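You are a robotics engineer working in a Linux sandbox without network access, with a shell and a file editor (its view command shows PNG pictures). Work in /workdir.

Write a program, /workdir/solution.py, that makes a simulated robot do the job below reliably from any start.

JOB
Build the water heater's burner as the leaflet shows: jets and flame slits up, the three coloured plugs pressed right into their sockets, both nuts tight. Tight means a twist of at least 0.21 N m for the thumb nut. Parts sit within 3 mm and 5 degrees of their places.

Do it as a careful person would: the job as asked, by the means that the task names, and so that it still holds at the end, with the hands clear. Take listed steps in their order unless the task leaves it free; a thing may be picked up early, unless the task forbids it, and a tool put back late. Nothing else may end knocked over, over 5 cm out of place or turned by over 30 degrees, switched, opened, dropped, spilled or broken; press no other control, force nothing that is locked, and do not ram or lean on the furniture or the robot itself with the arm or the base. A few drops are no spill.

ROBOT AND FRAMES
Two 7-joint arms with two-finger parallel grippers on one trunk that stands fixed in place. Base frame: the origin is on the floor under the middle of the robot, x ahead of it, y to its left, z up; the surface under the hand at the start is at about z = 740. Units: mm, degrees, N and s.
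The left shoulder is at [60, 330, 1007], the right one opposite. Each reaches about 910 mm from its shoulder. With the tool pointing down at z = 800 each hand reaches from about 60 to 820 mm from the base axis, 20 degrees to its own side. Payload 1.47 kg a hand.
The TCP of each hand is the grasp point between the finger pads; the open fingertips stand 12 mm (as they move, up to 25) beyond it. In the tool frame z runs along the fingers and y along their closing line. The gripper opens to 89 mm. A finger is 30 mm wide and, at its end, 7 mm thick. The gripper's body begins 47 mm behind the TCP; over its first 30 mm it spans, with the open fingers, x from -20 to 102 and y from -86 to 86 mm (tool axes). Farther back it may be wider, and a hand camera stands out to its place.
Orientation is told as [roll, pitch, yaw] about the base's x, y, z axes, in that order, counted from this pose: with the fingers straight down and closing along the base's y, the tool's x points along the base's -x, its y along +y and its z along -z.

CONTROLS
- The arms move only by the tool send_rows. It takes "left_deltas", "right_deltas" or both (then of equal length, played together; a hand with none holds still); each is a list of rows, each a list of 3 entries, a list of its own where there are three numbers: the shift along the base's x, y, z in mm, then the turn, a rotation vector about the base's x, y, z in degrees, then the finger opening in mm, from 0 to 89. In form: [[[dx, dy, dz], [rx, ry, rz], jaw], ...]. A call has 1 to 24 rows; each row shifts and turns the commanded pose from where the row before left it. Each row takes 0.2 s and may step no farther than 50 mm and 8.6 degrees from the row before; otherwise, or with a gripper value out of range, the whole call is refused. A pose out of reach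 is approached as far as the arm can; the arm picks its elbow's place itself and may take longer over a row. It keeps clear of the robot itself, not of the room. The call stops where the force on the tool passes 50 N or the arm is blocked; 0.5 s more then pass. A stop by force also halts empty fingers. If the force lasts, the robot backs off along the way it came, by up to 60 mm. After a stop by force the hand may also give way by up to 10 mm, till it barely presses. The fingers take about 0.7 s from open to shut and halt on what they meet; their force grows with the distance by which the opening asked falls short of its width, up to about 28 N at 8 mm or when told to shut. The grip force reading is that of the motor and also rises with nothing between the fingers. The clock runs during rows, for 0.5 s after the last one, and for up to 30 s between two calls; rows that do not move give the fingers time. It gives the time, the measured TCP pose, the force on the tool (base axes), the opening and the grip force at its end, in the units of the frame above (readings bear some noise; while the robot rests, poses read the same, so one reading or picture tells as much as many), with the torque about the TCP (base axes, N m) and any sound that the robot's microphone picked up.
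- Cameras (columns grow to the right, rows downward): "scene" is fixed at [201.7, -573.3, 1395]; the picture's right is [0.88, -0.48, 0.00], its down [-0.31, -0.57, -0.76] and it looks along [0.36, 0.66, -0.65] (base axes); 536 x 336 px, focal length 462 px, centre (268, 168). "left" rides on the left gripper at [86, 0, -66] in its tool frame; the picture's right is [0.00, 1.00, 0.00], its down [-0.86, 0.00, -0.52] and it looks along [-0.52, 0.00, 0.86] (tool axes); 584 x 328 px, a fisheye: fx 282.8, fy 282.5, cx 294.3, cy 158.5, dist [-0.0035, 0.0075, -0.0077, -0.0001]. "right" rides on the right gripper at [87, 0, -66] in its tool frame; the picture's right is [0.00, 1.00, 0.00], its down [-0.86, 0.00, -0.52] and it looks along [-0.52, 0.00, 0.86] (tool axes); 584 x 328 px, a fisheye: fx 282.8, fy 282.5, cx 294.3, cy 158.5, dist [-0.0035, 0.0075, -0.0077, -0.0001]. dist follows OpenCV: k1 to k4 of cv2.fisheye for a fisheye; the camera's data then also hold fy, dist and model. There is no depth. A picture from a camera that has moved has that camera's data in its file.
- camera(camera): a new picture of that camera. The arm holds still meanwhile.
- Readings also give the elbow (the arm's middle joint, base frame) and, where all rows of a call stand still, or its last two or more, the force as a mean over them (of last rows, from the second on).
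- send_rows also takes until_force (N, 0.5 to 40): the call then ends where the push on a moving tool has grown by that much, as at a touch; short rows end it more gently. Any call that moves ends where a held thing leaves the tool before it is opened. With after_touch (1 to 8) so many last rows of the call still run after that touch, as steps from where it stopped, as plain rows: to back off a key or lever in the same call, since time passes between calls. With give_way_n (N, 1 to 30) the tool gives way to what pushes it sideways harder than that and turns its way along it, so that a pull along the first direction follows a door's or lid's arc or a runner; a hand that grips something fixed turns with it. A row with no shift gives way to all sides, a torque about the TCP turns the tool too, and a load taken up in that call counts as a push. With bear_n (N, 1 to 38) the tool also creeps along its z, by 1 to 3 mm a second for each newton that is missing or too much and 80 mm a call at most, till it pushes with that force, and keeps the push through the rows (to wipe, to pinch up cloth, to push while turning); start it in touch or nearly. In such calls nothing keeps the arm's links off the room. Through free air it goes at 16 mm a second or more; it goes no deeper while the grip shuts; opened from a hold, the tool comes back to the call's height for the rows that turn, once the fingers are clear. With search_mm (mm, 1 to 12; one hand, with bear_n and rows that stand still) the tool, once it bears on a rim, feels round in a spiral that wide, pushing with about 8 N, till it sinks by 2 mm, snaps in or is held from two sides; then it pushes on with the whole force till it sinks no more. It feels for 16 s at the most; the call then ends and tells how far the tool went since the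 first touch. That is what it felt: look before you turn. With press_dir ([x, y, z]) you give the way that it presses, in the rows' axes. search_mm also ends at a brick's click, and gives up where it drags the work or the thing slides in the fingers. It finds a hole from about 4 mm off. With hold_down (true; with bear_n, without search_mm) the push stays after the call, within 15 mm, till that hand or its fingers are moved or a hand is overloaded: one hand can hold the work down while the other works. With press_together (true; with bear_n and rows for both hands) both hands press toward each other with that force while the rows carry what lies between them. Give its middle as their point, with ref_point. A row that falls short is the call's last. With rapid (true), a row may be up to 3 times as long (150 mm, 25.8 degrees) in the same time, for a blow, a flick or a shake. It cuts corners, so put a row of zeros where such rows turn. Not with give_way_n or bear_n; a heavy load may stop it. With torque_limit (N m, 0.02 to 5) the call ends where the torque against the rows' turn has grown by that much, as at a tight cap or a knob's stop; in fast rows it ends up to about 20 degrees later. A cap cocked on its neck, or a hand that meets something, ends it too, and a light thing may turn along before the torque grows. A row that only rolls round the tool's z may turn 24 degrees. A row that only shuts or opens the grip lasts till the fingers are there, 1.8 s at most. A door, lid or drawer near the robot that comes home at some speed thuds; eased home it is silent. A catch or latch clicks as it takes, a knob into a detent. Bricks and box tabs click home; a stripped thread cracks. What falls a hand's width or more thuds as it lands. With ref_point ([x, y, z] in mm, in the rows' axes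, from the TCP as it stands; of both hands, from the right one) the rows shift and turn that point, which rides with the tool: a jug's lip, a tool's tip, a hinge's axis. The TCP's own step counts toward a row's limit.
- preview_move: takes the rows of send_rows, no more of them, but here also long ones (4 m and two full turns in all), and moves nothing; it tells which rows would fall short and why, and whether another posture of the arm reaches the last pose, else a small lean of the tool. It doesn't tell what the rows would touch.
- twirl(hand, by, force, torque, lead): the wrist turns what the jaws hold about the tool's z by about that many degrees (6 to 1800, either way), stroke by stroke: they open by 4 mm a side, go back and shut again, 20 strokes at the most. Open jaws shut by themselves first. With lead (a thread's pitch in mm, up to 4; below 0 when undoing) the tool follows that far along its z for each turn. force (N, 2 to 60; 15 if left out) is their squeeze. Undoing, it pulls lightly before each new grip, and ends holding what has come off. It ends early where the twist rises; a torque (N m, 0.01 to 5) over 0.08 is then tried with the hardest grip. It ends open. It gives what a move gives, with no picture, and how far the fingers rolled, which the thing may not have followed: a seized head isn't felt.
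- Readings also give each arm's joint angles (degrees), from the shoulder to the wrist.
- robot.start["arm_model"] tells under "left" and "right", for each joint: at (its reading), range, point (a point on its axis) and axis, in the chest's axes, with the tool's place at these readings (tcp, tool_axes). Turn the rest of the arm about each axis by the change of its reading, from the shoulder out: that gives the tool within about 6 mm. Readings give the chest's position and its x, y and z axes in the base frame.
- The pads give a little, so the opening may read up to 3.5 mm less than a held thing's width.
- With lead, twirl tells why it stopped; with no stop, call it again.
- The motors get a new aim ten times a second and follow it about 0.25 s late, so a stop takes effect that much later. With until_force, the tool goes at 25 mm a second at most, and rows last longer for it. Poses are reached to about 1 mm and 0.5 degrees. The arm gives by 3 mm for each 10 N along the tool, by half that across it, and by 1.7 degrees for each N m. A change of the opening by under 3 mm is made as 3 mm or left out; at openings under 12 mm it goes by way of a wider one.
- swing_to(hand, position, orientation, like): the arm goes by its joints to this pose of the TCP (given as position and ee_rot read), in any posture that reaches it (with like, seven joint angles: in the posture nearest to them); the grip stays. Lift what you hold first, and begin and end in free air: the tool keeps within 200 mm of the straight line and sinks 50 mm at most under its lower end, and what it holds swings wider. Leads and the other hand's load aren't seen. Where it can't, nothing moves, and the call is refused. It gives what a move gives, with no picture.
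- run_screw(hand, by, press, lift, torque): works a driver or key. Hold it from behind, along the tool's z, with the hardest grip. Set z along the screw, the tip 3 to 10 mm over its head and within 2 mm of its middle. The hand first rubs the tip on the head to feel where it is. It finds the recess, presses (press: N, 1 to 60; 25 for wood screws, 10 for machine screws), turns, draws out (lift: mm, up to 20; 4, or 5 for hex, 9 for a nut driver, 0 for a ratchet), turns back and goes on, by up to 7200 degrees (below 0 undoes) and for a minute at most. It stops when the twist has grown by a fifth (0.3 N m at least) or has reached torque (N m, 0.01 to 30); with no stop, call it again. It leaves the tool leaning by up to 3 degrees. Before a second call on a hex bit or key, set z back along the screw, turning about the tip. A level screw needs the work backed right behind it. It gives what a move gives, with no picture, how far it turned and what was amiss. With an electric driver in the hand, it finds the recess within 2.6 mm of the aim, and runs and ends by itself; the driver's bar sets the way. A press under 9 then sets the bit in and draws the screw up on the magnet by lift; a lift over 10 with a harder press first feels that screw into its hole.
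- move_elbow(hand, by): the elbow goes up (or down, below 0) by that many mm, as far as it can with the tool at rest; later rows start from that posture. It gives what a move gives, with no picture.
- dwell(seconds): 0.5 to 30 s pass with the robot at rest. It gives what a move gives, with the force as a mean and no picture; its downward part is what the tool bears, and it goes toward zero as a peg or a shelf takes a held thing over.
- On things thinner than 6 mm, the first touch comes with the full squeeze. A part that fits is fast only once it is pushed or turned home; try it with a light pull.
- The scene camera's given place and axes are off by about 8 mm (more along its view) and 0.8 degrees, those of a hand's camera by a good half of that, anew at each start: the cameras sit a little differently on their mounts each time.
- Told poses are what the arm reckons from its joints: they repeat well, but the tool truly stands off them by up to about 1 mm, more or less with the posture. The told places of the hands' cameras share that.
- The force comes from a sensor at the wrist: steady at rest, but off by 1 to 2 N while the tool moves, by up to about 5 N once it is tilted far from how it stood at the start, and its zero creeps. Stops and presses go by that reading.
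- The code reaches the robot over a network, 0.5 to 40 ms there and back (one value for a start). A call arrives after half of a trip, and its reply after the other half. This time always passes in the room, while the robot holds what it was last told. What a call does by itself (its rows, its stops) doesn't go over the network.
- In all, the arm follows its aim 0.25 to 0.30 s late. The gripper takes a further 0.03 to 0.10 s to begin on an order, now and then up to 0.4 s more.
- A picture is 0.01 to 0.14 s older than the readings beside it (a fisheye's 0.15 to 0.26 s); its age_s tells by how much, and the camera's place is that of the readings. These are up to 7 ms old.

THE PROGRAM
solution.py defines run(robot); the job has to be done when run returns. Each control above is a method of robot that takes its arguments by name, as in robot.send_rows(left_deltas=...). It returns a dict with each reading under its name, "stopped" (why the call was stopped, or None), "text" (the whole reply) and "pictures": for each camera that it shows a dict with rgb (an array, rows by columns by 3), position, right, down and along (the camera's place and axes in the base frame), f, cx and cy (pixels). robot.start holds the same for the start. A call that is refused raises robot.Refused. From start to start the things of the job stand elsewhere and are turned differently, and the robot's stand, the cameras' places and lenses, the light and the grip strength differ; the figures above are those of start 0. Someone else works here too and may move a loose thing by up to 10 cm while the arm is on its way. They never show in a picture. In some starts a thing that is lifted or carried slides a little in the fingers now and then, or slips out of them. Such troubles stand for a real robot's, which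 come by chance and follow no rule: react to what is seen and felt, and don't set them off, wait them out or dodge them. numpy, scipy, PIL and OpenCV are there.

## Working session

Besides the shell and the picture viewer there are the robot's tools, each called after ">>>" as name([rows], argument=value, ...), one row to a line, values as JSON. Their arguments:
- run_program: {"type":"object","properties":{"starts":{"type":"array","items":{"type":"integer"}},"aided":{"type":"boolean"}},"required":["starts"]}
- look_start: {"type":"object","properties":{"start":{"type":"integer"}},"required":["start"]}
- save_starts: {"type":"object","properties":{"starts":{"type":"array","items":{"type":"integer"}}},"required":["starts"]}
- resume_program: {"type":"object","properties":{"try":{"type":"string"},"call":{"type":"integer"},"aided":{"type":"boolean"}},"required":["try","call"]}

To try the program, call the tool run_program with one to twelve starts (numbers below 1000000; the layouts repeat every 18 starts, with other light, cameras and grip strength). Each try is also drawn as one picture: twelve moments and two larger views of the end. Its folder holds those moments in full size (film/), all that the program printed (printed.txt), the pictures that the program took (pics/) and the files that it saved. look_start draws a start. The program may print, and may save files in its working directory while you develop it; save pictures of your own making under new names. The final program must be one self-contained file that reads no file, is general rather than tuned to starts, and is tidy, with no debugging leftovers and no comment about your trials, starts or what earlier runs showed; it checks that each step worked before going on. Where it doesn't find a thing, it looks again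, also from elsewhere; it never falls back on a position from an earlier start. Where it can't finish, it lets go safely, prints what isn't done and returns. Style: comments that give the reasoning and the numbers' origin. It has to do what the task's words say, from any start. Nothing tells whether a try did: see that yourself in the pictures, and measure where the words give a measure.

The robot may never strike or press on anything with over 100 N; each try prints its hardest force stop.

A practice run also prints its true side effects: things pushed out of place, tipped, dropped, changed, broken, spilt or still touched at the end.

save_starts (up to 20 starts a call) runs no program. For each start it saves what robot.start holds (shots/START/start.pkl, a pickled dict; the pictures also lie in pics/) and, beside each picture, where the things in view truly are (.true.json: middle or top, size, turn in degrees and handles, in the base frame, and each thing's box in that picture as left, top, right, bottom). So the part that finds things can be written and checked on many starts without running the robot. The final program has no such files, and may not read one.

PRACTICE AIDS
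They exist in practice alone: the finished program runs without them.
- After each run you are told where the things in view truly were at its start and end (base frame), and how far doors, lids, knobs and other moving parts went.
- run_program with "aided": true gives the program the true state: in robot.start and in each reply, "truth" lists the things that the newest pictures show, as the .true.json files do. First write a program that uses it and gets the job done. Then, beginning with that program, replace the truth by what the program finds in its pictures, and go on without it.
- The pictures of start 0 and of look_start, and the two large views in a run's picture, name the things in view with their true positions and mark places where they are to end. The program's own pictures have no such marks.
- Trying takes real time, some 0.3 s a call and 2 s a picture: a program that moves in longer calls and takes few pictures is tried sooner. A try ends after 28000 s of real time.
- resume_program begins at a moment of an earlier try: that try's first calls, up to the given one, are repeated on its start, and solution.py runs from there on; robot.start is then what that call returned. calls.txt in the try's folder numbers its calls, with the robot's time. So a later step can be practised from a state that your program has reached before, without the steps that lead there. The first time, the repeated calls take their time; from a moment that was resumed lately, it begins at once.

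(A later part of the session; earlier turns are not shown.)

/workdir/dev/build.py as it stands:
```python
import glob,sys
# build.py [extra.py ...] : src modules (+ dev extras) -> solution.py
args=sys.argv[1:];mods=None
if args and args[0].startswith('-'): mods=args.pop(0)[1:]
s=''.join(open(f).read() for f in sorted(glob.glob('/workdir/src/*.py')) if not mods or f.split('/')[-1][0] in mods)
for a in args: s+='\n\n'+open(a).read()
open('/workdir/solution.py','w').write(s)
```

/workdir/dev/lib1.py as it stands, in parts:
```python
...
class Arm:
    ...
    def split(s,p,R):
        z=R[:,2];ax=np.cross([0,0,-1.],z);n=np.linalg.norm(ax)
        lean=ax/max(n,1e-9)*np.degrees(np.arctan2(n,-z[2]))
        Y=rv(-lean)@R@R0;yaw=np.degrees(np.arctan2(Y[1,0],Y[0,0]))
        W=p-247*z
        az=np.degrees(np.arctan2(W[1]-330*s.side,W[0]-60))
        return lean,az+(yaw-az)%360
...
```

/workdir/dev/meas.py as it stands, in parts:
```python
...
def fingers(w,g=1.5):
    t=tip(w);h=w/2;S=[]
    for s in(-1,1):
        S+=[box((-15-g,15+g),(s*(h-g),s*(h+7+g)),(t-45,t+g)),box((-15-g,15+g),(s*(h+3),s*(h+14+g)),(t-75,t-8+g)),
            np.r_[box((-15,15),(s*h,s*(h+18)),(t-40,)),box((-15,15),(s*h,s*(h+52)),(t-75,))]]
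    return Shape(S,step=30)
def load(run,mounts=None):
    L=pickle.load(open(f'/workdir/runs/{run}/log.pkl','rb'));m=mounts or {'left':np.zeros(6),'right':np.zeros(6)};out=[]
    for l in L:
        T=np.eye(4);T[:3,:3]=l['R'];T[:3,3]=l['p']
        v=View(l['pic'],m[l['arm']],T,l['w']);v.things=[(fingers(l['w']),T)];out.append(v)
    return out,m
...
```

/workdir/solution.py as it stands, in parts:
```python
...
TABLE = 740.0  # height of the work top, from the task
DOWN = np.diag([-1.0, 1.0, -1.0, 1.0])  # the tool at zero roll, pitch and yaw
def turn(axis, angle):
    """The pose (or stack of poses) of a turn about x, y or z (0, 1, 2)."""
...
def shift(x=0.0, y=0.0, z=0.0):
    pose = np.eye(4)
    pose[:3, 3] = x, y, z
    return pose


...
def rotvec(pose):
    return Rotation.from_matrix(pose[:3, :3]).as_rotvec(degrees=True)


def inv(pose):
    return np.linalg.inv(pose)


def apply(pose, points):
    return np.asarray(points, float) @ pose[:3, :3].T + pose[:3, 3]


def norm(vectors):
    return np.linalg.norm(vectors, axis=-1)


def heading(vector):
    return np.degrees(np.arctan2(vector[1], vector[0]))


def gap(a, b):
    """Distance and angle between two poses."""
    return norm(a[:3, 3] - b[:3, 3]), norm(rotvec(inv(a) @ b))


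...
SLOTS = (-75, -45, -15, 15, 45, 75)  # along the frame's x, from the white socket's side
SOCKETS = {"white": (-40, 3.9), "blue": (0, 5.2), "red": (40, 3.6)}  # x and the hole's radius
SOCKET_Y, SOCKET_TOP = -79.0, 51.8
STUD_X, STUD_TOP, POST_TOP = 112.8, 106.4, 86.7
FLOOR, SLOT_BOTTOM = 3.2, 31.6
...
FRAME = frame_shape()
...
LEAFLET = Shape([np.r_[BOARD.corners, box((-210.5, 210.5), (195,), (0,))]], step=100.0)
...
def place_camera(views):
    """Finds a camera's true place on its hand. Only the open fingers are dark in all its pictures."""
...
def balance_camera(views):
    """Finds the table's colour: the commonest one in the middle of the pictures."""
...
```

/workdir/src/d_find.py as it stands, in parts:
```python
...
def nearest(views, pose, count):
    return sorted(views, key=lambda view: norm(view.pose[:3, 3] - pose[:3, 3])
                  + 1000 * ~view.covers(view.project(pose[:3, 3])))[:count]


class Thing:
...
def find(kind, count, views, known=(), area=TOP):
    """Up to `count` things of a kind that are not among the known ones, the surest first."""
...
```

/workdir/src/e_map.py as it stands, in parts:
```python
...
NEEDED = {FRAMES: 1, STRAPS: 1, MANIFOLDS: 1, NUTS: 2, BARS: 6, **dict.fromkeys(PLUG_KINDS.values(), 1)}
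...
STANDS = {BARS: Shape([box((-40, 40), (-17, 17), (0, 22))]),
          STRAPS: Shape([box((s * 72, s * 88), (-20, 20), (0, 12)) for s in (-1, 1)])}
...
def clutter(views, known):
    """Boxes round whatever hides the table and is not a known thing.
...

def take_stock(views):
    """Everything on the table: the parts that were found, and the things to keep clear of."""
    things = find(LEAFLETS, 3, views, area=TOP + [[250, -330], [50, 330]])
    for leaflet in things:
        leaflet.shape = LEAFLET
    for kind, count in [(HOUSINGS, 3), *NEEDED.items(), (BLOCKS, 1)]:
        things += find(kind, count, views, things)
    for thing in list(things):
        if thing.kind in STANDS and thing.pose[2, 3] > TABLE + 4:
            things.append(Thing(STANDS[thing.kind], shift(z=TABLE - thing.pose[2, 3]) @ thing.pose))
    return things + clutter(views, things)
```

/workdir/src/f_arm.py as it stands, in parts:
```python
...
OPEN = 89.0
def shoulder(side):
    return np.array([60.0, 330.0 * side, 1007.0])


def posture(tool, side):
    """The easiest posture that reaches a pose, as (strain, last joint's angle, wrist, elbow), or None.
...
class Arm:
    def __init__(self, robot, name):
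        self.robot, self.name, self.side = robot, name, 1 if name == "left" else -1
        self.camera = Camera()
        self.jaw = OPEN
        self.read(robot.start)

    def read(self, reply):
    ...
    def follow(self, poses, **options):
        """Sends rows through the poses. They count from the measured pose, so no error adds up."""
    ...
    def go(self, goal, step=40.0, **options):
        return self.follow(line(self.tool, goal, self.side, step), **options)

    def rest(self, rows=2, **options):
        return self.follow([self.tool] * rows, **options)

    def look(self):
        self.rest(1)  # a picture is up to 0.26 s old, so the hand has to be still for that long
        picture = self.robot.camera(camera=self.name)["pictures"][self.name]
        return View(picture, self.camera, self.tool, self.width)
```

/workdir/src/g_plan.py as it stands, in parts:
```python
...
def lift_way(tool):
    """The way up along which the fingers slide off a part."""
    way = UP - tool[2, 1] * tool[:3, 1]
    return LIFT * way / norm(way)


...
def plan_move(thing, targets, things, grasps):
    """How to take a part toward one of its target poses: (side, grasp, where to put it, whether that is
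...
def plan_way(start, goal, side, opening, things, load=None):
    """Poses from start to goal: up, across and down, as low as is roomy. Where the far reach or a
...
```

```bash
cd /workdir && cat src/g_plan.py; cat dev/sv.py; cat dev/t_plan.py
```

```text
# ---------------------------------------------------------------------------------------------
# Planning: clearance, grasps, and ways through the air.
# ---------------------------------------------------------------------------------------------

# The hand behind the fingers, in tool axes: body, motor, camera on its bracket, and wrist.
HAND = np.array([np.r_[box((-22, 34), (-52, 52), (-47,)), box((-38, 38), (-52, 52), (-160,))],
                 box((-58, -30), (-20, 20), (-122, -82)),
                 [(x, y, z) for x, z in ((98, -63), (113, -86), (84, -102), (69, -81)) for y in (-17, 17)],
                 [(x, y, z) for x, z in ((75, -88), (84, -100), (34, -128), (34, -112)) for y in (-10, 10)],
                 box((-40, 40), (-40, 40), (-290, -160))])
HAND_AXES = np.array([(1, 0, 0), (0, 1, 0), (0, 0, 1), (0, 1, 1), (0, -1, 1), (4, 0, 3), (-3, 0, 4), (-7, 0, 1)], float)
CUBE = box(*[(-45, 45)] * 3)  # a piece of the forearm
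MARGINS = np.array([0, 0, 1, 2] * 2 + [4] * len(HAND) + [10] * 3)  # the farther from the fingertips, the less sure
ROOMY = 12.0  # more clearance than this is no better
UP = np.array([0.0, 0.0, 1.0])


def separation(solids, axes, way, things):
    """For each convex solid, its least distance from the things as it moves along `way`.

    Convex solids are at least as far apart as the gap between their shadows on any axis."""
    least = np.full(len(solids), 2 * ROOMY)
    ends = np.concatenate([solids, solids + way], 1)
    low, high = ends.min((0, 1)) - 2 * ROOMY, ends.max((0, 1)) + 2 * ROOMY
    for thing in things:
        corners, own = apply(thing.pose, thing.shape.corners), thing.pose[:3, :3].T
        if (corners.min(0) < high).all() and (corners.max(0) > low).all():
            crossed = np.cross(np.r_[axes[:3], [UP]][:, None], np.r_[own, axes[:3]]).reshape(-1, 3)
            tried = np.r_[axes, thing.shape.axes @ own, crossed[norm(crossed) > 0.05]]
            tried /= norm(tried)[:, None]
            a, b, first = ends @ tried.T, corners @ tried.T, thing.shape.first_corner
            gaps = np.maximum(a.min(1)[:, None] - np.maximum.reduceat(b, first),
                              np.minimum.reduceat(b, first) - a.max(1)[:, None])
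            least = np.minimum(least, gaps.max(2).min(1))
    return least


def clearance(tool, side, opening, things, way=np.zeros(3)):
    """How much room the arm has at a pose and along a way from it, and its posture (None if out of reach)."""
    reached = posture(tool, side)
    if reached is None:
        return -np.inf, None
    wrist, elbow = reached[2:]
    forearm = [CUBE @ tool[:3, :3].T + wrist + share * (elbow - wrist) for share in (0, 0.25, 0.5)]
    solids = np.r_[apply(tool, np.r_[finger_solids(opening), HAND]), forearm]
    room = solids[..., 2].min(1) - TABLE
    room[(MARGINS == 0) & (room > 0.7)] = ROOMY  # the table's height is well known: fingertips may come close
    room = np.minimum(room, separation(solids, HAND_AXES @ tool[:3, :3].T, way, things))
    return min((room - MARGINS).min(), ROOMY), reached


def pinch(width, low, top, along=0.0, yaw=0.0, pitch=0.0, roll=0.0):
    """The tool's pose for a part that lies along x on z = 0. The fingers reach down to `low`; what
    they have below `top` is centred `along` the part, counted toward the camera."""
    tool = turn(0, roll) @ turn(1, pitch) @ DOWN
    tip = fingertip(width)
    pads = apply(tool, box(np.arange(-15, 16, 2), (0,), np.arange(tip, tip - 40, -2)))
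    lift = low - pads[:, 2].min()
    x, y, _ = pads[pads[:, 2] + lift < top].mean(0)
    return turn(2, yaw) @ shift(-along - x, -y, lift) @ tool


class Grasp:
    """A way to hold a part. `tool` is the tool's pose in the part's axes and `level` the same for
    laying the part down. `fits` is whether it can be put into the burner like this."""

    def __init__(self, tool, width, cost, fits=False, level=None, slack=8.0):
        self.tool, self.width, self.cost, self.fits = tool, width, cost, fits
        self.level = tool if level is None else level
        self.opening = width + slack


def across(width, low, top, alongs, cost=0.0, rolls=(0,)):
    """Grasps across a long part; the first of `alongs` is the best. A roll about the part's length
    takes it by a diagonal, which reaches farther; that is undone to lay it down."""
    return [Grasp(pinch(width, low, top, along, yaw, pitch, roll), width,
                  cost + abs(along - alongs[0]) / 20 + abs(pitch) / 12 + abs(roll) / 15, not roll,
                  pinch(width, max(low, 1.5), top, along, yaw, pitch))
            for along in alongs for pitch in PITCHES for yaw in (0, 180) for roll in rolls]


def plug_grasps(colour):
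    """A lying plug has to be stood up, so a grasp that fits leans over its tip by 40 degrees or more;
    with the camera on the upper side it also shows the pin."""
    back = inv(PLUG_KINDS[colour].rests[0][0])
    grasps = []
    for yaw, pitch, along in itertools.product((0, 180), range(-60, 61, 10), (0, -4, 4)):
        tool = back @ shift(-2) @ pinch(14.6, 1.2, 13, along, yaw, pitch)
        lean = np.degrees(np.arccos(-tool[2, 2]))  # from upright, once the plug stands
        cost = abs(along) / 4 + (abs(lean - 40) / 20 + (yaw > 0) if lean < 52 else abs(pitch) / 20)
        grasps.append(Grasp(tool, 14.6, cost, lean < 52))
    return grasps


def prying_grasps(colour, count=3000):
    """For a plug in a tight place, many more grasps: a little askew on its body, on its pin or
    its tip alone, or end to end."""
    back = inv(PLUG_KINDS[colour].rests[0][0])
    pin, _, tip = (np.ptp(solid[:, 0]) for solid in PLUGS[colour].solids)
    grasps = []
    for n, (a, b, c, d) in enumerate(2 * qmc.Halton(4, scramble=False).random(count) - 1):
        width, middle, pitch, cost = [(14.6, shift(-4 + 17 * a) @ turn(2, 12 * d), 50 * b, 2),
                                      (14.6, shift(-4 + 17 * a, 1.5 * d), 50 * b, 2),
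                                      (pin, shift(-36 + 3 * a), 25 * b, 5), (tip, shift(29 + 5 * a), 25 * b, 4 + 6 / tip),
                                      (60, shift(2 * d, 9 * a * np.cos(b)) @ turn(2, 90), 45 * b, 5)][n % 7 % 5]
        roll = c * 140 / (width + 3)  # no more than lets both fingers reach below the plug's axis
        tool = middle @ pinch(width, 1.0 + abs(c) * 2.2 + np.sin(np.radians(abs(roll))) * 4, 13, 0,
                              180 * (n // 7 % 2), pitch, np.clip(roll, -10, 10))
        grasps.append(Grasp(back @ tool, width, cost + abs(b) + abs(c) + abs(d), slack=6))
    return grasps


PITCHES = (0, -15, 15, -30, 30, -45, 45)
# The manifold and the strap are taken off centre, so that the camera sees one end. Fingertips go
# 12 mm down a bar, where they still fit between two, and stay above the underside of strap and nuts.
GRASPS = {MANIFOLDS: across(18, 8, 20, (15, 0, 30, -15, 45, -30, -45)) + across(24, 8, 20, (0,), 3, (-20, 20)),
          BARS: across(12, 42, 55, (0, 10, -10, 20, -20, 30, -30)),
          STRAPS: across(22, 1.5, 9, (40, 20, 0)) + across(24, -0.5, 10, (0, 30, -30), 3, (-25, -18, 18, 25)),
          NUTS: [Grasp(pinch(28, 3, 14, 0, yaw, pitch), 28, abs(pitch) / 12, pitch == 0)
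                 for yaw in range(0, 360, 15) for pitch in PITCHES],
          **{kind: plug_grasps(colour) for colour, kind in PLUG_KINDS.items()}}
LIFT = 50.0  # how far the hand comes and goes straight


def lift_way(tool):
    """The way up along which the fingers slide off a part."""
    way = UP - tool[2, 1] * tool[:3, 1]
    return LIFT * way / norm(way)


def stance_cost(tool, side, opening, things):
    """What speaks against coming down to a pose with the fingers this far open; inf if it cannot be."""
    way = lift_way(tool)
    room, reached = clearance(tool, side, opening, things, way)
    if room < 0.5 or posture(shift(*way) @ tool, side) is None:
        return np.inf
    return 8 / room + reached[0]


def options(grasps, poses, things):
    """All (cost, side, grasp, pose) with which a part at one of the poses can be held, the best first."""
    tried = ((grasp.cost + stance_cost(pose @ grasp.tool, side, grasp.opening, things), side, grasp, pose)
             for grasp in grasps for pose in poses for side in (1, -1))
    return sorted((option for option in tried if option[0] < np.inf), key=lambda option: option[0])


def free_spots(thing, things):
    """Poses in which a part can be laid down in the open: the roomiest and nearest first."""
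    solid = np.zeros(COLUMNS.shape[:2], np.uint8)
    for other in things:
        for corners in other.shape.solids:
            cells = ((apply(other.pose, corners)[:, 1::-1] - TOP[0, ::-1]) / GRID).astype(np.int32)
            cv2.fillConvexPoly(solid, cv2.convexHull(cells), 1)
    room = GRID * cv2.distanceTransform(1 - solid, cv2.DIST_L2, 5)
    spots = []
    for x, y, yaw in itertools.product(range(360, 741, 30), range(-330, 331, 30), range(0, 360, 30)):
        pose = shift(x, y, TABLE) @ turn(2, yaw) @ thing.kind.rests[-1][0]
        cells = ((apply(pose, thing.shape.points[::5])[:, :2] - TOP[0]) / GRID).astype(int)
        if cells[:, 0].min() > 5 and room[tuple(cells.T)].min() > 15:
            spots.append((min(room[tuple(cells.T)].min(), 60) - gap(pose, thing.pose)[0] / 25, pose))
    return [pose for _, pose in sorted(spots, key=lambda spot: -spot[0])]


def plan_move(thing, targets, things, grasps):
    """How to take a part toward one of its target poses: (side, grasp, where to put it, whether that is
    a target), or None. Where no one grasp suits both ends, it is first laid down somewhere handier."""
    picks = options(grasps, [thing.pose], things)
    if thing.kind.name in SOCKETS and (not picks or picks[0][0] > 5):
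        picks = options(grasps + prying_grasps(thing.kind.name), [thing.pose], things)
    places = options([grasp for grasp in grasps if grasp.fits], targets, things)
    direct = [(cost + more, side, grasp, target, True) for cost, side, grasp, _ in picks
              for more, other_side, other, target in places if other is grasp and other_side == side]
    best = min(direct, key=lambda plan: plan[0], default=(np.inf,))
    detour = 6  # what a second handling is worth
    if picks and places and best[0] > picks[0][0] + places[0][0] + detour:
        second = {(side, grasp): cost for cost, side, grasp, _ in places[::-1]}
        second = sorted(second.items(), key=lambda item: item[1])[:6]
        for spot in free_spots(thing, things)[:450:3]:
            first, side, grasp = min(((cost + stance_cost(spot @ grasp.level, side, grasp.opening, things), side, grasp)
                                      for cost, side, grasp, _ in picks[:4]), key=lambda option: option[0])
            if first + second[0][1] + detour < best[0]:
                again = min(cost + stance_cost(spot @ other.tool, hand, other.opening, things)
                            for (hand, other), cost in second)
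                best = min(best, (first + again + detour, side, grasp, spot, False), key=lambda plan: plan[0])
    return best[1:] if best[0] < np.inf else None


def passable(poses, side, opening, things, load, least):
    """Whether the arm can follow the poses, with room for itself and its load (corners in tool axes)."""
    last = None
    for pose, following in zip(poses, poses[1:] + poses[-1:]):
        way = following[:3, 3] - pose[:3, 3]
        room, reached = clearance(pose, side, opening, things, way)
        if room < least or (last and abs(reached[1] - last[1]) > 60):
            return False
        if load is not None and separation(apply(pose, load)[None], pose[:3, :3].T, way, things)[0] < 2 * least:
            return False
        last = reached
    return True


def plan_way(start, goal, side, opening, things, load=None):
    """Poses from start to goal: up, across and down, as low as is roomy. Where the far reach or a
    leaflet is in the way, the hand draws back toward the middle of its reach as it rises."""
    middle = np.array([450.0, 150.0 * side, 0.0])
    lowest = max(min(start[2, 3], goal[2, 3]), TABLE + 110)  # above the bars, wherever they have been put

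    def leaving(pose, height, share):
        rise = max(height - pose[2, 3], 0)
        straight = next((z for z in np.arange(rise, 0, -15) if posture(shift(z=z + 10) @ pose, side)), 0)
        return [pose, shift(z=straight) @ pose, shift(*share * (middle - pose[:3, 3])[:2], rise) @ pose]

    def legs(corners):
        return [pose for a, b in zip(corners, corners[1:]) if max(gap(a, b)) > 0.1 for pose in line(a, b, side)]

    for rise, share in sorted(itertools.product(range(0, 241, 30), (0, 0.15, 0.3, 0.6, 1)), key=lambda t: t[0] + 200 * t[1]):
        out, back = (leaving(pose, lowest + rise, share) for pose in (start, goal))
        if (passable(out, side, opening, things, load, -1) and passable(back, side, opening, things, load, -1)
                and passable([out[2]] + legs([out[2], back[2]]), side, opening, things, load, 7)):
            return legs(out + back[::-1])
    return None
import numpy as np
import pickle,glob,json,sys,time
def src(*names):
    return ''.join(open(f).read() for f in sorted(glob.glob('/workdir/src/*.py')) if not names or f.split('/')[-1][0] in names)
def survey(s):
    f=[g for g in sorted(glob.glob(f'/workdir/runs/0*_start{s}/log.pkl')) if g.split('/')[-2][:3] in('008','011','012')][0]
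    L=pickle.load(open(f,'rb'));m={'left':Camera(),'right':Camera()};V=[];T={}
    for l in L:
        v=View(l['pic'],m[l['arm']],l['tool'],l['w']);v.arm=l['arm'];V.append(v)
        tr=l['truth'];tr=tr['things'] if isinstance(tr,dict) else tr
        for t in tr: T[(t['name'],tuple(t['centre']))]=t
    for c in ('scene','left','right'):
        for t in json.load(open(f'/workdir/shots/{s}/pics/000_{c}.true.json'))['things']: T[(t['name'],tuple(t['centre']))]=t
    return V,m,list(T.values())
def show(ims,cols,path='/tmp/b.png',gamma=.75):
    ims=[np.ascontiguousarray((255*(np.clip(i,0,255)/255.)**gamma).astype(np.uint8)) for i in ims]
    ims=[cv2.cvtColor(i,cv2.COLOR_GRAY2RGB) if i.ndim==2 else i for i in ims]
    while len(ims)%cols: ims.append(ims[0]*0)
    cv2.imwrite(path,np.vstack([np.hstack(ims[i:i+cols]) for i in range(0,len(ims),cols)])[:,:,::-1])
def truth_pose(t):
    x,y,z=t['centre'];n=t['name'];P=shift(x,y,740)@turn(2,t['yaw'])
    if n=='burner frame': return P@shift(0,19)
    if n=='burner bar': return P@turn(2,90)@shift(z=8)
    if n=='clamp strap': return P@shift(z=12)
    if 'leaflet' in n: return P@shift(0,-96.5)
    if n in NAMES: return P@shift(-15,0,7.3)@turn(1,90)
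    return P
NAMES={'spark plug':'white','pilot nozzle':'blue','flame probe':'red'}
def shape_of(t):
    n=t['name']
    return PLUGS[NAMES[n]] if n in NAMES else {'burner frame':FRAME,'burner bar':BAR,'clamp strap':STRAP,'thumb nut':NUT,'jet manifold':MANIFOLD}.get(n)
def draw(v,items,sc=3,crop=None,others=()):
    im=cv2.resize((255*(v.rgb/255.)**.8).astype(np.uint8),None,fx=sc,fy=sc,interpolation=cv2.INTER_CUBIC)
    for sh,T in items:
        e=Edges(v,sh,T,others,2)
        for p in e.pixels: cv2.circle(im,tuple(int(round(c)) for c in ((p+.5)*sc-.5)*16),10,(255,255,0),-1,cv2.LINE_AA,4)
    if crop is not None: im=im[crop[1]*sc:crop[3]*sc,crop[0]*sc:crop[2]*sc]
    return im
np.set_printoptions(precision=2,suppress=True,linewidth=200)
def fit_dims(build,P,cases,widths=(3,2,1.5,1,1,.8),fixed=()):
    """cases: list of (view,pose,others)"""
    from scipy.spatial import cKDTree
    names=[k for k in P if k not in fixed]
    for w in widths:
        sh=build(P);D=[]
        for k in names:
            Q=dict(P);Q[k]+=0.02;s2=build(Q);d,i=cKDTree(s2.points).query(sh.points)
            D.append(np.where((d<0.1)[:,None],s2.points[i]-sh.points,0)/0.02)
        D=np.stack(D,-1);J=[];r=[];t=[]
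        for v,pose,oth in cases:
            e=Edges(v,sh,pose,oth,w)
            J.append(np.einsum('ni,nik->nk',e.by_pose[:,:3],D[e.index]));r.append(e.offset);t.append(e.trust*e.weight)
        J,r,t=map(np.concatenate,(J,r,t));x=np.zeros(len(names))
        for it in range(8):
            W=t/(1+((r-J@x)/(0.5*w))**2);x=np.linalg.solve(J.T@(J*W[:,None])+np.eye(len(x)),J.T@(W*r))
        for k,d in zip(names,x): P[k]+=d
    print({k:round(float(v),2) for k,v in P.items()},'med',np.median(abs(r[t>.3])).round(2))
    return P
def calibrated(s):
    V,m,T=survey(s);cal=pickle.load(open('/workdir/dev/cal.pkl','rb'))
    for a in m: m[a].mount[:]=cal[s,a][0]
    for v in V: v.free=v.clear_of_fingers()
    balance_camera(V[:9]);balance_camera(V[9:18])
    return V,m,T,cal[s,'right'][1]
def dump_things(things,path):
    pickle.dump([(t.kind.name if t.kind else None,t.shape.solids,t.pose,getattr(t,'belief',0)) for t in things],open(path,'wb'))
def load_things(s):
    K={k.name:k for k in [*NEEDED,LEAFLETS,BLOCKS,HOUSINGS]}
    K.update({k+' plug':K[k] for k in SOCKETS})
    return [Thing(K[n].shape if n and n!='leaflet' else Shape(so,step=200.),p,K.get(n)) for n,so,p,b in pickle.load(open(f'/workdir/dev/map{s}.pkl','rb'))]
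def plan_pic(things,sc=.62,extra=()):
    im=np.full((int(760*sc),int(1300*sc),3),255,np.uint8)
    px=lambda p:np.c_[(650-p[:,1])*sc,(1010-p[:,0])*sc].round().astype(np.int32)
    S=sorted([(apply(t.pose,so),t.kind) for t in things for so in t.shape.solids],key=lambda a:a[0][:,2].max())
    for p,k in S:
        c=cv2.applyColorMap(np.uint8([[min(255,(p[:,2].max()-740)*255/200)]]),cv2.COLORMAP_TURBO)[0,0,::-1].tolist()
        cv2.fillConvexPoly(im,cv2.convexHull(px(p)),c)
        if k: cv2.polylines(im,[cv2.convexHull(px(p))],True,(0,0,0))
    for p,c in extra: cv2.polylines(im,[cv2.convexHull(px(p))],True,c)
    return im
exec(open('dev/sv.py').read());exec(src('a','b','c','d','e','f','g'))
def desc(T):
    l,y=lean_and_yaw(T);return 'lean%d yaw%d'%(round(norm(l)),y)
for s in map(int,sys.argv[1:]):
    W=load_things(s);F=[t for t in W if t.kind is FRAMES][0].pose;t0=time.time();o=[]
    of=lambda k:[t for t in W if t.kind is k]
    steps=[(of(MANIFOLDS)[0],[F@shift(z=FLOOR)@turn(2,a) for a in(0,180)])]
    steps+=[(of(PLUG_KINDS[c])[0],[F@shift(x,SOCKET_Y,SOCKET_TOP)@turn(2,a) for a in range(0,360,20)]) for c,(x,_) in SOCKETS.items()]
    steps+=[(b,[F@shift(x,0,SLOT_BOTTOM)@turn(2,a) for a in(90,270)]) for b,x in zip(sorted(of(BARS),key=lambda b:abs(b.pose[1,3])),SLOTS)]
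    steps+=[(of(STRAPS)[0],[F@shift(z=POST_TOP)@turn(2,a) for a in(0,180)])]
    steps+=[(n,[F@shift(x*STUD_X,0,POST_TOP+9)@turn(2,a) for a in range(0,360,45)]) for n,x in zip(of(NUTS),(-1,1))]
    for th,tg in steps:
        for k in range(3):
            oth=[t for t in W if t is not th];p=plan_move(th,tg,oth,GRASPS[th.kind])
            if p is None:
                g=GRASPS[th.kind];o.append('FAIL %s at %s picks %d places %d'%(th.kind.name,th.pose[:2,3].round(),len(options(g,[th.pose],oth)),len(options([x for x in g if x.fits],tg,oth))));th.pose=tg[0];break
            side,g,P,fin=p;A,B=th.pose@g.tool,P@(g.tool if fin else g.level);c=[clearance(Q,side,g.opening,oth,lift_way(Q))[0] for Q in (A,B)]
            A,B=[shift(*lift_way(Q))@Q for Q in (A,B)];w1=plan_way(shift(280,520*side,1100)@turn(2,180+40*side)@DOWN,A,side,g.opening,W);w2=plan_way(A,B,side,g.width,oth,apply(inv(g.tool),th.shape.corners))
            if w1 is None or w2 is None: o.append('NOWAY %s %d%d'%(th.kind.name,w1 is None,w2 is None))
            if c[0]<3 or (not fin and th.kind.name in SOCKETS and g.cost>2):
                o.append('%s%s %s %s c%.0f/%.0f'%(th.kind.name[:5],'' if fin else '>%d'%g.width,'LR'[side<0],desc(th.pose@g.tool).split()[0][4:],*c))
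            th.pose=P
            if fin: break
    print(s,'%.0fs'%(time.time()-t0),' | '.join(o),flush=True)
```

```bash
cd /workdir && ls runs runs/014* shots/0 shots/0/pics; cat shots/0/pics/000_scene.true.json | head -c 3500; echo; cat dev/x_hand.py; cat dev/logm.py; cat runs/014*/calls.txt | head
```

```text
runs:
002_start1
003_start0
004_start12
005_start12
006_start12
007_start5
008_start0
008_start1
009_start0
010_start1
011_start2
011_start3
011_start4
011_start5
011_start6
011_start7
011_start8
011_start9
012_start10
012_start11
012_start12
012_start13
012_start14
012_start15
012_start16
012_start17
013_start10
014_start10

runs/014_start10:
calls.txt
film
film.png
log.pkl
pics
printed.txt
solution.py

shots/0:
pics
start.pkl

shots/0/pics:
000_left.json
000_left.png
000_left.true.json
000_right.json
000_right.png
000_right.true.json
000_scene.json
000_scene.png
000_scene.true.json
{"time_s": 0.0, "things": [{"name": "burner frame", "centre": [482.0, -1.0, 794.0], "size": [250.0, 152.0, 107.0], "yaw": 163.0, "tilt": 0, "foot_top_z": [740.0, 847.0], "box": [179, 164, 319, 250]}, {"name": "jet manifold", "centre": [677.0, -31.0, 753.0], "size": [190.0, 18.0, 26.0], "yaw": -87.0, "tilt": 0, "foot_top_z": [740.0, 766.0], "box": [307, 154, 372, 216]}, {"name": "burner bar", "centre": [474.0, 246.0, 775.0], "size": [12.0, 110.0, 55.0], "yaw": -86.0, "tilt": 0, "foot_top_z": [748.0, 803.0], "box": [168, 115, 207, 149]}, {"name": "burner bar", "centre": [476.0, 212.0, 775.0], "size": [12.0, 110.0, 55.0], "yaw": -86.0, "tilt": 0, "foot_top_z": [748.0, 803.0], "box": [175, 125, 206, 157]}, {"name": "burner bar", "centre": [479.0, 179.0, 775.0], "size": [12.0, 110.0, 55.0], "yaw": -86.0, "tilt": 0, "foot_top_z": [748.0, 803.0], "box": [181, 135, 231, 166]}, {"name": "burner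 bar", "centre": [593.0, -170.0, 775.0], "size": [12.0, 110.0, 55.0], "yaw": -94.0, "tilt": 0, "foot_top_z": [748.0, 803.0], "box": [316, 213, 376, 257]}, {"name": "burner bar", "centre": [591.0, -204.0, 775.0], "size": [12.0, 110.0, 55.0], "yaw": -94.0, "tilt": 0, "foot_top_z": [748.0, 803.0], "box": [326, 226, 388, 271]}, {"name": "burner bar", "centre": [588.0, -238.0, 775.0], "size": [12.0, 110.0, 55.0], "yaw": -94.0, "tilt": 0, "foot_top_z": [748.0, 803.0], "box": [337, 240, 400, 286]}, {"name": "clamp strap", "centre": [791.0, 0.0, 756.0], "size": [250.0, 22.0, 9.0], "yaw": -90.0, "tilt": 0, "foot_top_z": [752.0, 761.0], "box": [335, 124, 416, 193]}, {"name": "thumb nut", "centre": [586.0, 187.0, 747.0], "size": [28.0, 28.0, 14.0], "yaw": -3.0, "tilt": 0, "foot_top_z": [740.0, 754.0], "box": [243, 135, 256, 145]}, {"name": "thumb nut", "centre": [685.0, 122.0, 747.0], "size": [28.0, 28.0, 14.0], "yaw": -138.0, "tilt": 0, "foot_top_z": [740.0, 754.0], "box": [295, 137, 308, 148]}, {"name": "pilot nozzle", "centre": [386.0, -179.0, 747.0], "size": [15.0, 15.0, 60.0], "yaw": 122.0, "tilt": 90, "foot_top_z": [740.0, 755.0], "box": [226, 287, 261, 308]}, {"name": "spark plug", "centre": [732.0, -26.0, 747.0], "size": [15.0, 15.0, 60.0], "yaw": 60.0, "tilt": 90, "foot_top_z": [740.0, 755.0], "box": [353, 164, 361, 184]}, {"name": "flame probe", "centre": [493.0, -178.0, 747.0], "size": [15.0, 15.0, 60.0], "yaw": -73.0, "tilt": 90, "foot_top_z": [740.0, 755.0], "box": [285, 259, 313, 282]}, {"name": "slotted block", "centre": [476.0, 212.0, 751.0], "size": [96.0, 80.0, 22.0], "yaw": -86.0, "tilt": 0, "foot_top_z": [740.0, 762.0], "box": [192, 148, 227, 169]}, {"name": "vinegar bottle", "centre": [498.0, 360.0, 793.0], "size": [48.0, 48.0, 106.0], "yaw": -90.0, "tilt": 0,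 "foot_top_z": [740.0, 846.0], "box": [173, 92, 196, 121]}]}
import pickle
def run(robot):
    L,R=Arm(robot,'left'),Arm(robot,'right');LOG=[]
    def pic(a,b):
        a.rest(2);r=robot.camera(camera=a.name)
        LOG.append(dict(arm=a.name,tool=a.tool,w=a.width,pic=r['pictures'][a.name],other=b.tool,ow=b.width))
    R.go(shift(400,-300,1080)@turn(2,180)@DOWN)
    L.go(shift(480,330,1080)@turn(2,180)@DOWN)
    # the right camera looks level at the left hand
    R.go(shift(480,-130,1150)@turn(2,90)@turn(1,-45)@DOWN@shift(-86,0,66));print(R.stopped,R.tool.round(2))
    for yaw,jaw in ((270,20),(270,45),(180,20),(180,89)):
        L.jaw=jaw;L.go(shift(480,110,1030)@turn(2,yaw)@DOWN);L.rest(4);print(L.stopped,L.width,gap(L.tool,shift(480,110,1030)@turn(2,yaw)@DOWN));pic(R,L)
    pickle.dump(LOG,open('log.pkl','wb'))
import sys,pickle,cv2,numpy as np
L=pickle.load(open(sys.argv[1],'rb'));cols=int(sys.argv[2]);sc=float(sys.argv[3]);ids=[int(i) for i in sys.argv[4:]]
ims=[]
for i in ids:
    im=L[i]['pic']['rgb'][:,:,::-1];im=(255*(im/255.)**0.75).astype(np.uint8)
    im=cv2.resize(im,None,fx=sc,fy=sc,interpolation=cv2.INTER_CUBIC);cv2.putText(im,str(i),(5,20),0,0.7,(0,255,255),2);ims.append(im)
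while len(ims)%cols: ims.append(ims[0]*0)
cv2.imwrite('/tmp/b.png',np.vstack([np.hstack(ims[i:i+cols]) for i in range(0,len(ims),cols)]))
1 5.2 s send_rows
2 10.3 s send_rows
3 14.2 s send_rows
4 17.2 s send_rows
5 18.5 s send_rows
6 19.4 s send_rows
7 19.5 s camera
8 20.2 s send_rows
9 21.6 s send_rows
10 22.5 s send_rows
```

View /workdir/start0/pics/000_scene.png

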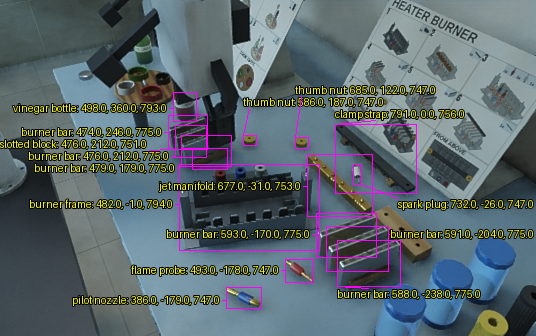

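```bash
cd /workdir && awk '/^def run|^def over/{p=1} p' dev/survey_sol.py | head -70; python3 - <<'E'
import json,glob,collections
c=collections.Counter()
for f in glob.glob('shots/*/pics/000_*.true.json'):
    for t in json.load(open(f))['things']: c[t['name'],t.get('tilt')]+=1
print(c)
E
cat runs/010_start1/printed.txt | head -40
```

```text
def over(x,y,z,yaw,pitch=31):
    return shift(x,y,z)@turn(2,yaw)@turn(1,pitch)@DOWN@shift(-86,0,66)
def run(robot):
    arms=[Arm(robot,n) for n in ('left','right')];LOG=[]
    def park(a): a.go(shift(280,520*a.side,1100)@turn(2,180+40*a.side)@DOWN)
    def pic(a):
        a.rest(1);r=robot.camera(camera=a.name)
        LOG.append(dict(arm=a.name,tool=a.tool,w=a.width,pic=r['pictures'][a.name],truth=r.get('truth')))
    for a in arms:
        a.go(shift(z=max(0,1060-a.tool[2,3]))@a.tool);park(a);print(a.stopped,a.tool[:3,3])
    for a in arms:
        for x,y in ((400,390),(400,220),(400,50),(580,50),(580,220),(580,390),(760,390),(760,220),(760,50)):
            g=over(x,y*a.side,1150,180)
            ok=a.go(g);print(a.name,x,y,posture(g,a.side),a.stopped,np.round(gap(g,a.tool),2),'out of reach' in a.text)
            pic(a)
        park(a)
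    # close views of the frame
    fr=[t for l in LOG for t in (l['truth']['things'] if isinstance(l['truth'],dict) else l['truth']) if t['name']=='burner frame'][0]
    x,y,_=fr['centre']
    for a in arms:
        b=heading(np.array([x,y,0])-shoulder(a.side))
        a.go(over(x,y,1060,b+180))
        for yaw,pitch,d in ((180,31,0),(90,15,50),(50,0,100),(270,15,50),(310,0,100)):
            g=shift(x,y,980)@turn(2,b+yaw)@shift(-d)@turn(1,pitch)@DOWN@shift(-86,0,66)
            if posture(g,a.side) is None: print('no',yaw);continue
            a.go(g);e=[np.round(gap(g,a.tool),2)]
            if yaw in (90,310):
                for k in range(3): a.go(g);e.append(np.round(gap(g,a.tool),2))
            print(a.name,yaw,a.stopped,e);pic(a)
        a.go(shift(z=100)@a.tool);park(a)
    pickle.dump(LOG,open('log.pkl','wb'))
Counter({('burner bar', 0): 324, ('thumb nut', 0): 108, ('burner frame', 0): 54, ('jet manifold', 0): 54, ('clamp strap', 0): 54, ('pilot nozzle', 90): 54, ('flame probe', 90): 54, ('spark plug', 90): 51, ('slotted block', 0): 45, ('filter housing', 0): 30, ('vinegar bottle', 0): 21, ('cruet handle', 0): 3, ('cruet stand', 0): 3, ('resin cartridge', 0): 3, ('spark plug', 103): 3, ('pepper pot', 0): 3})
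A rms [0.35 0.29 0.35 0.22 0.18 0.22] lateral by step [0.52 0.44 0.42 0.51 0.46] by pose [0.76 0.47 0.23 0.45 0.39 0.24]
B rms [0.45 0.37 0.46 0.2  0.16 0.23] lateral by step [0.56 0.67 0.55 0.56 0.57] by pose [0.48 0.36 0.43 0.63 0.59 0.89]
C rms [0.5  0.3  0.67 0.17 0.17 0.15] lateral by step [0.57 0.53 0.57 0.6  0.61] by pose [0.48 0.59 0.66 0.7  0.56 0.45]
D rms [0.39 0.27 0.4  0.18 0.16 0.17] lateral by step [0.53 0.47 0.5  0.44 0.49] by pose [0.49 0.56 0.6  0.36 0.31 0.46]
```

```bash
cd /workdir && cat > src/h_job.py <<'E'


# ---------------------------------------------------------------------------------------------
# The job.
# ---------------------------------------------------------------------------------------------


class Mishap(Exception):
    """A try at a step has gone wrong."""


class Step:
    """A part's place in the frame's axes. `entry` is how high above it the part first meets the
    frame, `yaws` are the turns that are as good, and `push` is the force that seats it."""

    def __init__(self, name, kind, place, entry, yaws, push):
        self.name, self.kind, self.entry, self.push = name, kind, entry, push
        self.places = [place @ turn(2, yaw) for yaw in yaws]


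# In the leaflet's order.
STEPS = [Step("jet manifold", MANIFOLDS, shift(z=FLOOR), 12.4, (0, 180), 5),
         *[Step(colour + " plug", PLUG_KINDS[colour], shift(x, SOCKET_Y, SOCKET_TOP), 15, range(0, 360, 20), 34)
           for colour, (x, _) in SOCKETS.items()],
         *[Step(f"bar {n + 1}", BARS, shift(x, 0, SLOT_BOTTOM), 20.5, (90, 270), 5) for n, x in enumerate(SLOTS)],
         Step("clamp strap", STRAPS, shift(z=POST_TOP), STUD_TOP - POST_TOP, (0, 180), 10),
         *[Step(f"thumb nut {n + 1}", NUTS, shift(x, 0, POST_TOP + 9), STUD_TOP - POST_TOP - 9, range(0, 360, 45), 4)
           for n, x in enumerate((-STUD_X, STUD_X))]]
SURVEY = ((400, 390), (400, 220), (400, 50), (580, 50), (580, 220), (580, 390), (760, 390), (760, 220), (760, 50))
SEEN = 0.35  # a shape that is there matches by 0.5 or more


def camera_at(x, y, z, yaw, pitch=31):
    """The tool's pose that puts its camera at a point; at 31 degrees of pitch it looks straight down."""
    return shift(x, y, z) @ turn(2, yaw) @ turn(1, pitch) @ DOWN @ shift(-86, 0, 66)


def parked(side):
    return shift(280, 520 * side, 1100) @ turn(2, 180 + 40 * side) @ DOWN


def above(tool):
    return shift(*lift_way(tool)) @ tool


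class Job:
    def __init__(self, robot):
        self.arms = {arm.side: arm for arm in (Arm(robot, "left"), Arm(robot, "right"))}
        self.things = []  # everything on the table
        self.frame = None
        self.built = {}  # the parts in the burner, with their poses in the frame's axes
        self.load = None  # the part in a hand

    def around(self, thing=None):
        """The things that stand about, but for one and for what is being carried."""
        return [other for other in self.things if other is not thing and other is not self.load]

    # Moving ------------------------------------------------------------------------------------

    def travel(self, arm, goal):
        """Takes a hand to a pose through free air, once the other one is out of the way."""
        for mover, pose in ((self.arms[-arm.side], parked(-arm.side)), (arm, goal)):
            if max(gap(mover.tool, pose)) > 3:
                load = None if mover.held is None else apply(mover.held, self.load.shape.corners)
                opening = mover.jaw or mover.width
                way = plan_way(mover.tool, pose, mover.side, opening, self.around(), load)
                if way is None:
                    raise Mishap("there is no free way for the hand")
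                if not mover.follow(way) or max(gap(mover.tool, pose)) > 6:
                    raise Mishap(f"the hand did not get there ({mover.stopped})")

    # Looking -----------------------------------------------------------------------------------

    def overview(self, arm):
        """Pictures of one half of the table, from above everything on it."""
        arm.jaw, views = OPEN, []
        for x, y in SURVEY:
            arm.go(camera_at(x, y * arm.side, 1150, 180))
            views.append(arm.look())
        arm.go(parked(arm.side))
        return views

    def begin(self):
        """Learns the cameras' true places and takes stock."""
        for arm in self.arms.values():
            arm.go(shift(z=max(0, 1060 - arm.tool[2, 3])) @ arm.tool)
            arm.go(parked(arm.side))
        views = {arm: self.overview(arm) for arm in self.arms.values()}
        for own in views.values():
            place_camera(own)
            balance_camera(own)
        every = sum(views.values(), [])
        self.things = find_leaflets(every)
        pose = find(FRAMES, 1, every, self.things)[0].pose
        for arm, own in views.items():
            # A camera that is turned on its mount sees the frame elsewhere from each side.
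            close = []
            for yaw in heading(pose[:3, 3] - shoulder(arm.side)) + np.array([60, 180, 300]):
                tool = shift(*pose[:2, 3]) @ turn(2, yaw) @ camera_at(-40, 0, 1050, 0, 20)
                if posture(tool, arm.side):
                    self.travel(arm, tool)
                    close.append(arm.look())
            self.travel(arm, parked(arm.side))
            for widths in ((5, 4, 3, 2, 1.5), (2, 1.5, 1)):
                pose, _ = fit(FRAME, pose, close + nearest(own, pose, 3), widths=widths, mount_doubt=(0, 0, 0, 0.5, 0.5, 0.5))
                place_camera(own)
        self.things = take_stock(every, self.things, NEEDED)
        self.frame = next(thing for thing in self.things if thing.kind is FRAMES)

    def check_frame(self, views):
        """Finds the frame's exact place, which carries along the parts in it."""
        hiding = [*self.built, *([self.load] if self.load else [])]
        pose, match = fit(FRAME, self.frame.pose, views, (2, 2, 0, 0, 0, 1), others=hiding, widths=(4, 3, 2, 1.3, 1))
        if match < SEEN:
            raise Mishap("the frame is not where it was")
        self.frame.pose = pose
        for thing, place in self.built.items():
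            thing.pose = pose @ place

    def check_load(self, arm, view):
        """Finds how the part sits in the fingers. Between the pads it can only slide and swivel."""
        thing = self.load
        thing.pose, match = fit(thing.shape, arm.tool @ arm.held, [view], (2, 0.3, 2, 0.3, 3, 0.3), arm.tool,
                                widths=(6, 4, 3, 2, 1.3, 1))
        arm.held = inv(arm.tool) @ thing.pose

    # Handling ----------------------------------------------------------------------------------

    def pick(self, arm, thing, grasp):
        arm.jaw = grasp.opening
        self.travel(arm, above(thing.pose @ grasp.tool))
        near = [t for t in self.around(thing) if t.kind and gap(t.pose, thing.pose)[0] < 150]
        pose, match = fit(thing.shape, thing.pose, [arm.look()], (2, 2, 0, 0, 0, 2), others=near, widths=(5, 3, 2, 1.3, 1))
        if match < 0.25:
            raise Mishap(f"the {thing.kind.name} is not where it was")
        thing.pose = pose
        tool = pose @ grasp.tool
        arm.go(shift(*0.7 * lift_way(tool)) @ tool)
        arm.go(tool, 3, until_force=5)
        if gap(arm.tool, tool)[0] > 4:
            raise Mishap("the fingers met something on their way down")
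        arm.ease()
        arm.grip(0)
        if not -4 < arm.width - grasp.width < 3:
            raise Mishap("the fingers did not close on the part")
        self.load, arm.held = thing, inv(grasp.level)
        if not arm.go(above(tool), 15):
            raise Mishap(f"the part did not come up ({arm.stopped})")
        self.check_load(arm, arm.look())

    def release(self, arm, grasp):
        arm.ease()
        self.load.pose = arm.tool @ arm.held
        arm.grip(grasp.opening)
        self.load = arm.held = None
        arm.go(above(arm.tool), 15)

    def lay_down(self, arm, grasp, spot):
        tool = spot @ grasp.level
        self.travel(arm, above(tool))
        self.check_load(arm, arm.look())
        lowest = apply(tool @ arm.held, self.load.shape.corners)[:, 2].min()
        tool = shift(z=TABLE - lowest) @ tool
        arm.go(shift(z=8) @ tool, 15)
        arm.go(shift(z=-3) @ tool, 1.5, until_force=3)
        thing = self.load
        self.release(arm, grasp)
        thing.pose = spot

    def seat(self, arm, grasp, step, place):
        def tool_at(height):
            return shift(z=height) @ self.frame.pose @ place @ inv(arm.held)

        def height():
            return (arm.tool @ arm.held - self.frame.pose @ place)[2, 3]

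        thing = self.load
        clear = max(STUD_TOP + 25 - apply(place, thing.shape.corners)[:, 2].min(), step.entry + 40)
        self.travel(arm, tool_at(clear))
        for level in (step.entry + 12, step.entry + 4):
            view = arm.look()
            self.check_load(arm, view)
            self.check_frame([view])
            arm.go(tool_at(level), 15)
        arm.settle(tool_at(step.entry + 4))
        arm.go(tool_at(-2), 1.5, until_force=4)
        if height() > step.entry - 3 and step.kind is not NUTS:
            arm.rest(bear_n=min(step.push, 10), press_dir=[0, 0, -1], search_mm=4)
        if step.kind is NUTS:
            arm.rest(bear_n=step.push, press_dir=[0, 0, -1], search_mm=3)
            arm.ease()
            arm.read(arm.robot.twirl(hand=arm.name, by=1800, force=20, torque=0.3, lead=1.0))
        else:
            arm.rest(10, bear_n=step.push, press_dir=[0, 0, -1])
            arm.ease()
        print("   height", round(height(), 1))
        self.release(arm, grasp)
        self.built[thing] = place
        thing.pose = self.frame.pose @ place

    def install(self, step):
        for _ in range(4):
            loose = [t for t in self.things if t.kind is step.kind and t not in self.built]
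            for thing in sorted(loose, key=lambda t: abs(t.pose[1, 3])):
                targets = [self.frame.pose @ place for place in step.places]
                plan = plan_move(thing, targets, self.around(thing), GRASPS[step.kind])
                if plan:
                    break
            else:
                raise Mishap("there is no way to take the part")
            side, grasp, pose, final = plan
            place = inv(self.frame.pose) @ pose
            self.pick(self.arms[side], thing, grasp)
            if final:
                return self.seat(self.arms[side], grasp, step, place)
            self.lay_down(self.arms[side], grasp, pose)
        raise Mishap("the part could not be laid handily")


def run(robot):
    job = Job(robot)
    job.begin()
    for step in STEPS:
        print(step.name)
        job.install(step)
    for arm in job.arms.values():
        job.travel(arm, parked(arm.side))
E
python3 - <<'E'
import re
p='/workdir/src/e_map.py';s=open(p).read()
old=s[s.index('def take_stock'):]
new='''def find_leaflets(views):
    leaflets = find(LEAFLETS, 3, views, area=TOP + [[250, -330], [50, 330]])
    for leaflet in leaflets:
        leaflet.shape = LEAFLET
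    return leaflets


def take_stock(views, known, needed):
    """Everything on the table: the known things, the parts that were found, and the things to keep clear of."""
    things = list(known)
    for kind, count in [(HOUSINGS, 3), *needed.items(), (BLOCKS, 1)]:
        things += find(kind, count, views, things)
    for thing in things[len(known):]:
        if thing.kind in STANDS and thing.pose[2, 3] > TABLE + 4:
            things.append(Thing(STANDS[thing.kind], shift(z=TABLE - thing.pose[2, 3]) @ thing.pose))
    return things + clutter(views, things)
'''
open(p,'w').write(s.replace(old,new))
p='/workdir/src/f_arm.py';s=open(p).read()
s=s.replace('''        self.jaw = OPEN
        self.read''','''        self.jaw = OPEN
        self.held = None  # the pose of the part in the fingers, in tool axes
        self.read''')
s=s.replace('''    def look(self):''','''    def settle(self, goal):
        """Gets closer to a pose than one move does. The arm ignores steps under a millimetre, so each
        correction goes by way of a point 3 mm higher."""
        for _ in range(5):
            if norm((goal - self.tool)[:2, 3]) < 0.35:
                break
            self.follow([shift(z=z) @ goal for z in (3, 1.5, 0)])

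    def ease(self):
        """Takes back a push, so that the arm does not spring when the fingers let go."""
        for _ in range(3):
            push = self.force - self.unloaded
            if norm(push) < 3:
                break
            self.follow([shift(*push / 5) @ self.tool, shift(*push / 5) @ self.tool])

    def grip(self, opening):
        self.jaw = opening
        self.rest(1)
        self.rest(2)

    def look(self):''')
s=s.replace('''        picture = self.robot.camera''','''        self.unloaded = self.force
        picture = self.robot.camera''')
open(p,'w').write(s)
E
cat > dev/hook.py <<'E'
import pickle, time as _time
np.set_printoptions(precision=1, suppress=True, linewidth=200)
_LOG = []
_run, _fit = run, fit
class _Robot:
    def __init__(s, r): s.r, s.start, s.n, s.job = r, r.start, 0, None; s.Refused = r.Refused
    def __getattr__(s, name):
        f = getattr(s.r, name)
        def call(**k):
            r = f(**k); s.n += 1
            if name == 'camera':
                s.truth = r.get('truth')
            else:
                a = k.get('hand') or ('left' if 'left_deltas' in k else 'right')
                o = {x: y for x, y in k.items() if 'deltas' not in x}
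                rows = k.get(a + '_deltas', [])
                d = np.sum([x[0] for x in rows], 0) if rows else ''
                _T.write(f"  #{s.n} {a[0]} {name[:5]} n{len(rows)} d{d} j{rows[-1][2] if rows else ''} {o} -> p{np.array(r[a+'_position'])} F{np.array(r[a+'_ft_force'])} T{np.array(r[a+'_ft_torque']).round(2).tolist()} w{r[a+'_grip_width']} {r['stopped']}\n")
                ex = [l for l in r['text'].split('\n') if not l.startswith(('left_', 'right_', 't:', 'chest', 'picture'))]
                if ex: _T.write('      ' + ' | '.join(ex)[:600] + '\n')
            return r
        return call
_T = open('trace.txt', 'w', buffering=1)
_print = print
def print(*a):
    _print(*a); _print(*a, file=_T)
_look = Arm.look
def _look2(self):
    v = _look(self); v.n = self.robot.n
    v.pic = None
    _LOG.append(dict(n=v.n, arm=self.name, rgb=v.rgb, told=v.told, focal=v.focal, centre=v.centre, dist=v.dist, tool=v.tool, w=v.opening, camera=v.camera.__dict__, truth=self.robot.truth, fits=[]))
    return v
Arm.look = _look2
def _name(shape):
    return next((k.name for k in NEEDED if k.shape is shape), None)
def fit(shape, pose, views, *a, **k):
    p, m = _fit(shape, pose, views, *a, **k)
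    import sys
    who = sys._getframe(1).f_code.co_name
    if who != 'find':
        d = inv(pose) @ p
        _T.write(f"  fit {who} {_name(shape)} v{[v.n for v in views]} match {m:.2f} moved {(p-pose)[:3,3]} rot {rotvec(d)} at {p[:3,3]}\n")
        for l in _LOG:
            if l['n'] == views[0].n: l['fits'].append((who, _name(shape), pose, p, m))
    return p, m
def run(robot):
    t0 = _time.time()
    try: _run(_Robot(robot))
    except Exception as e:
        import traceback; print(traceback.format_exc()[-700:])
    finally:
        for l in _LOG: l['rgb'] = cv2.imencode('.png', l['rgb'])[1]
        pickle.dump(_LOG, open('log.pkl', 'wb')); print('real s', round(_time.time() - t0))
E
python3 dev/build.py dev/hook.py && python3 -c "
exec(open('/workdir/solution.py').read())"; rm -f trace.txt; df -h /workdir | tail -1
```

```text
/dev/vda        252G  2.1G   80G   3% /
```

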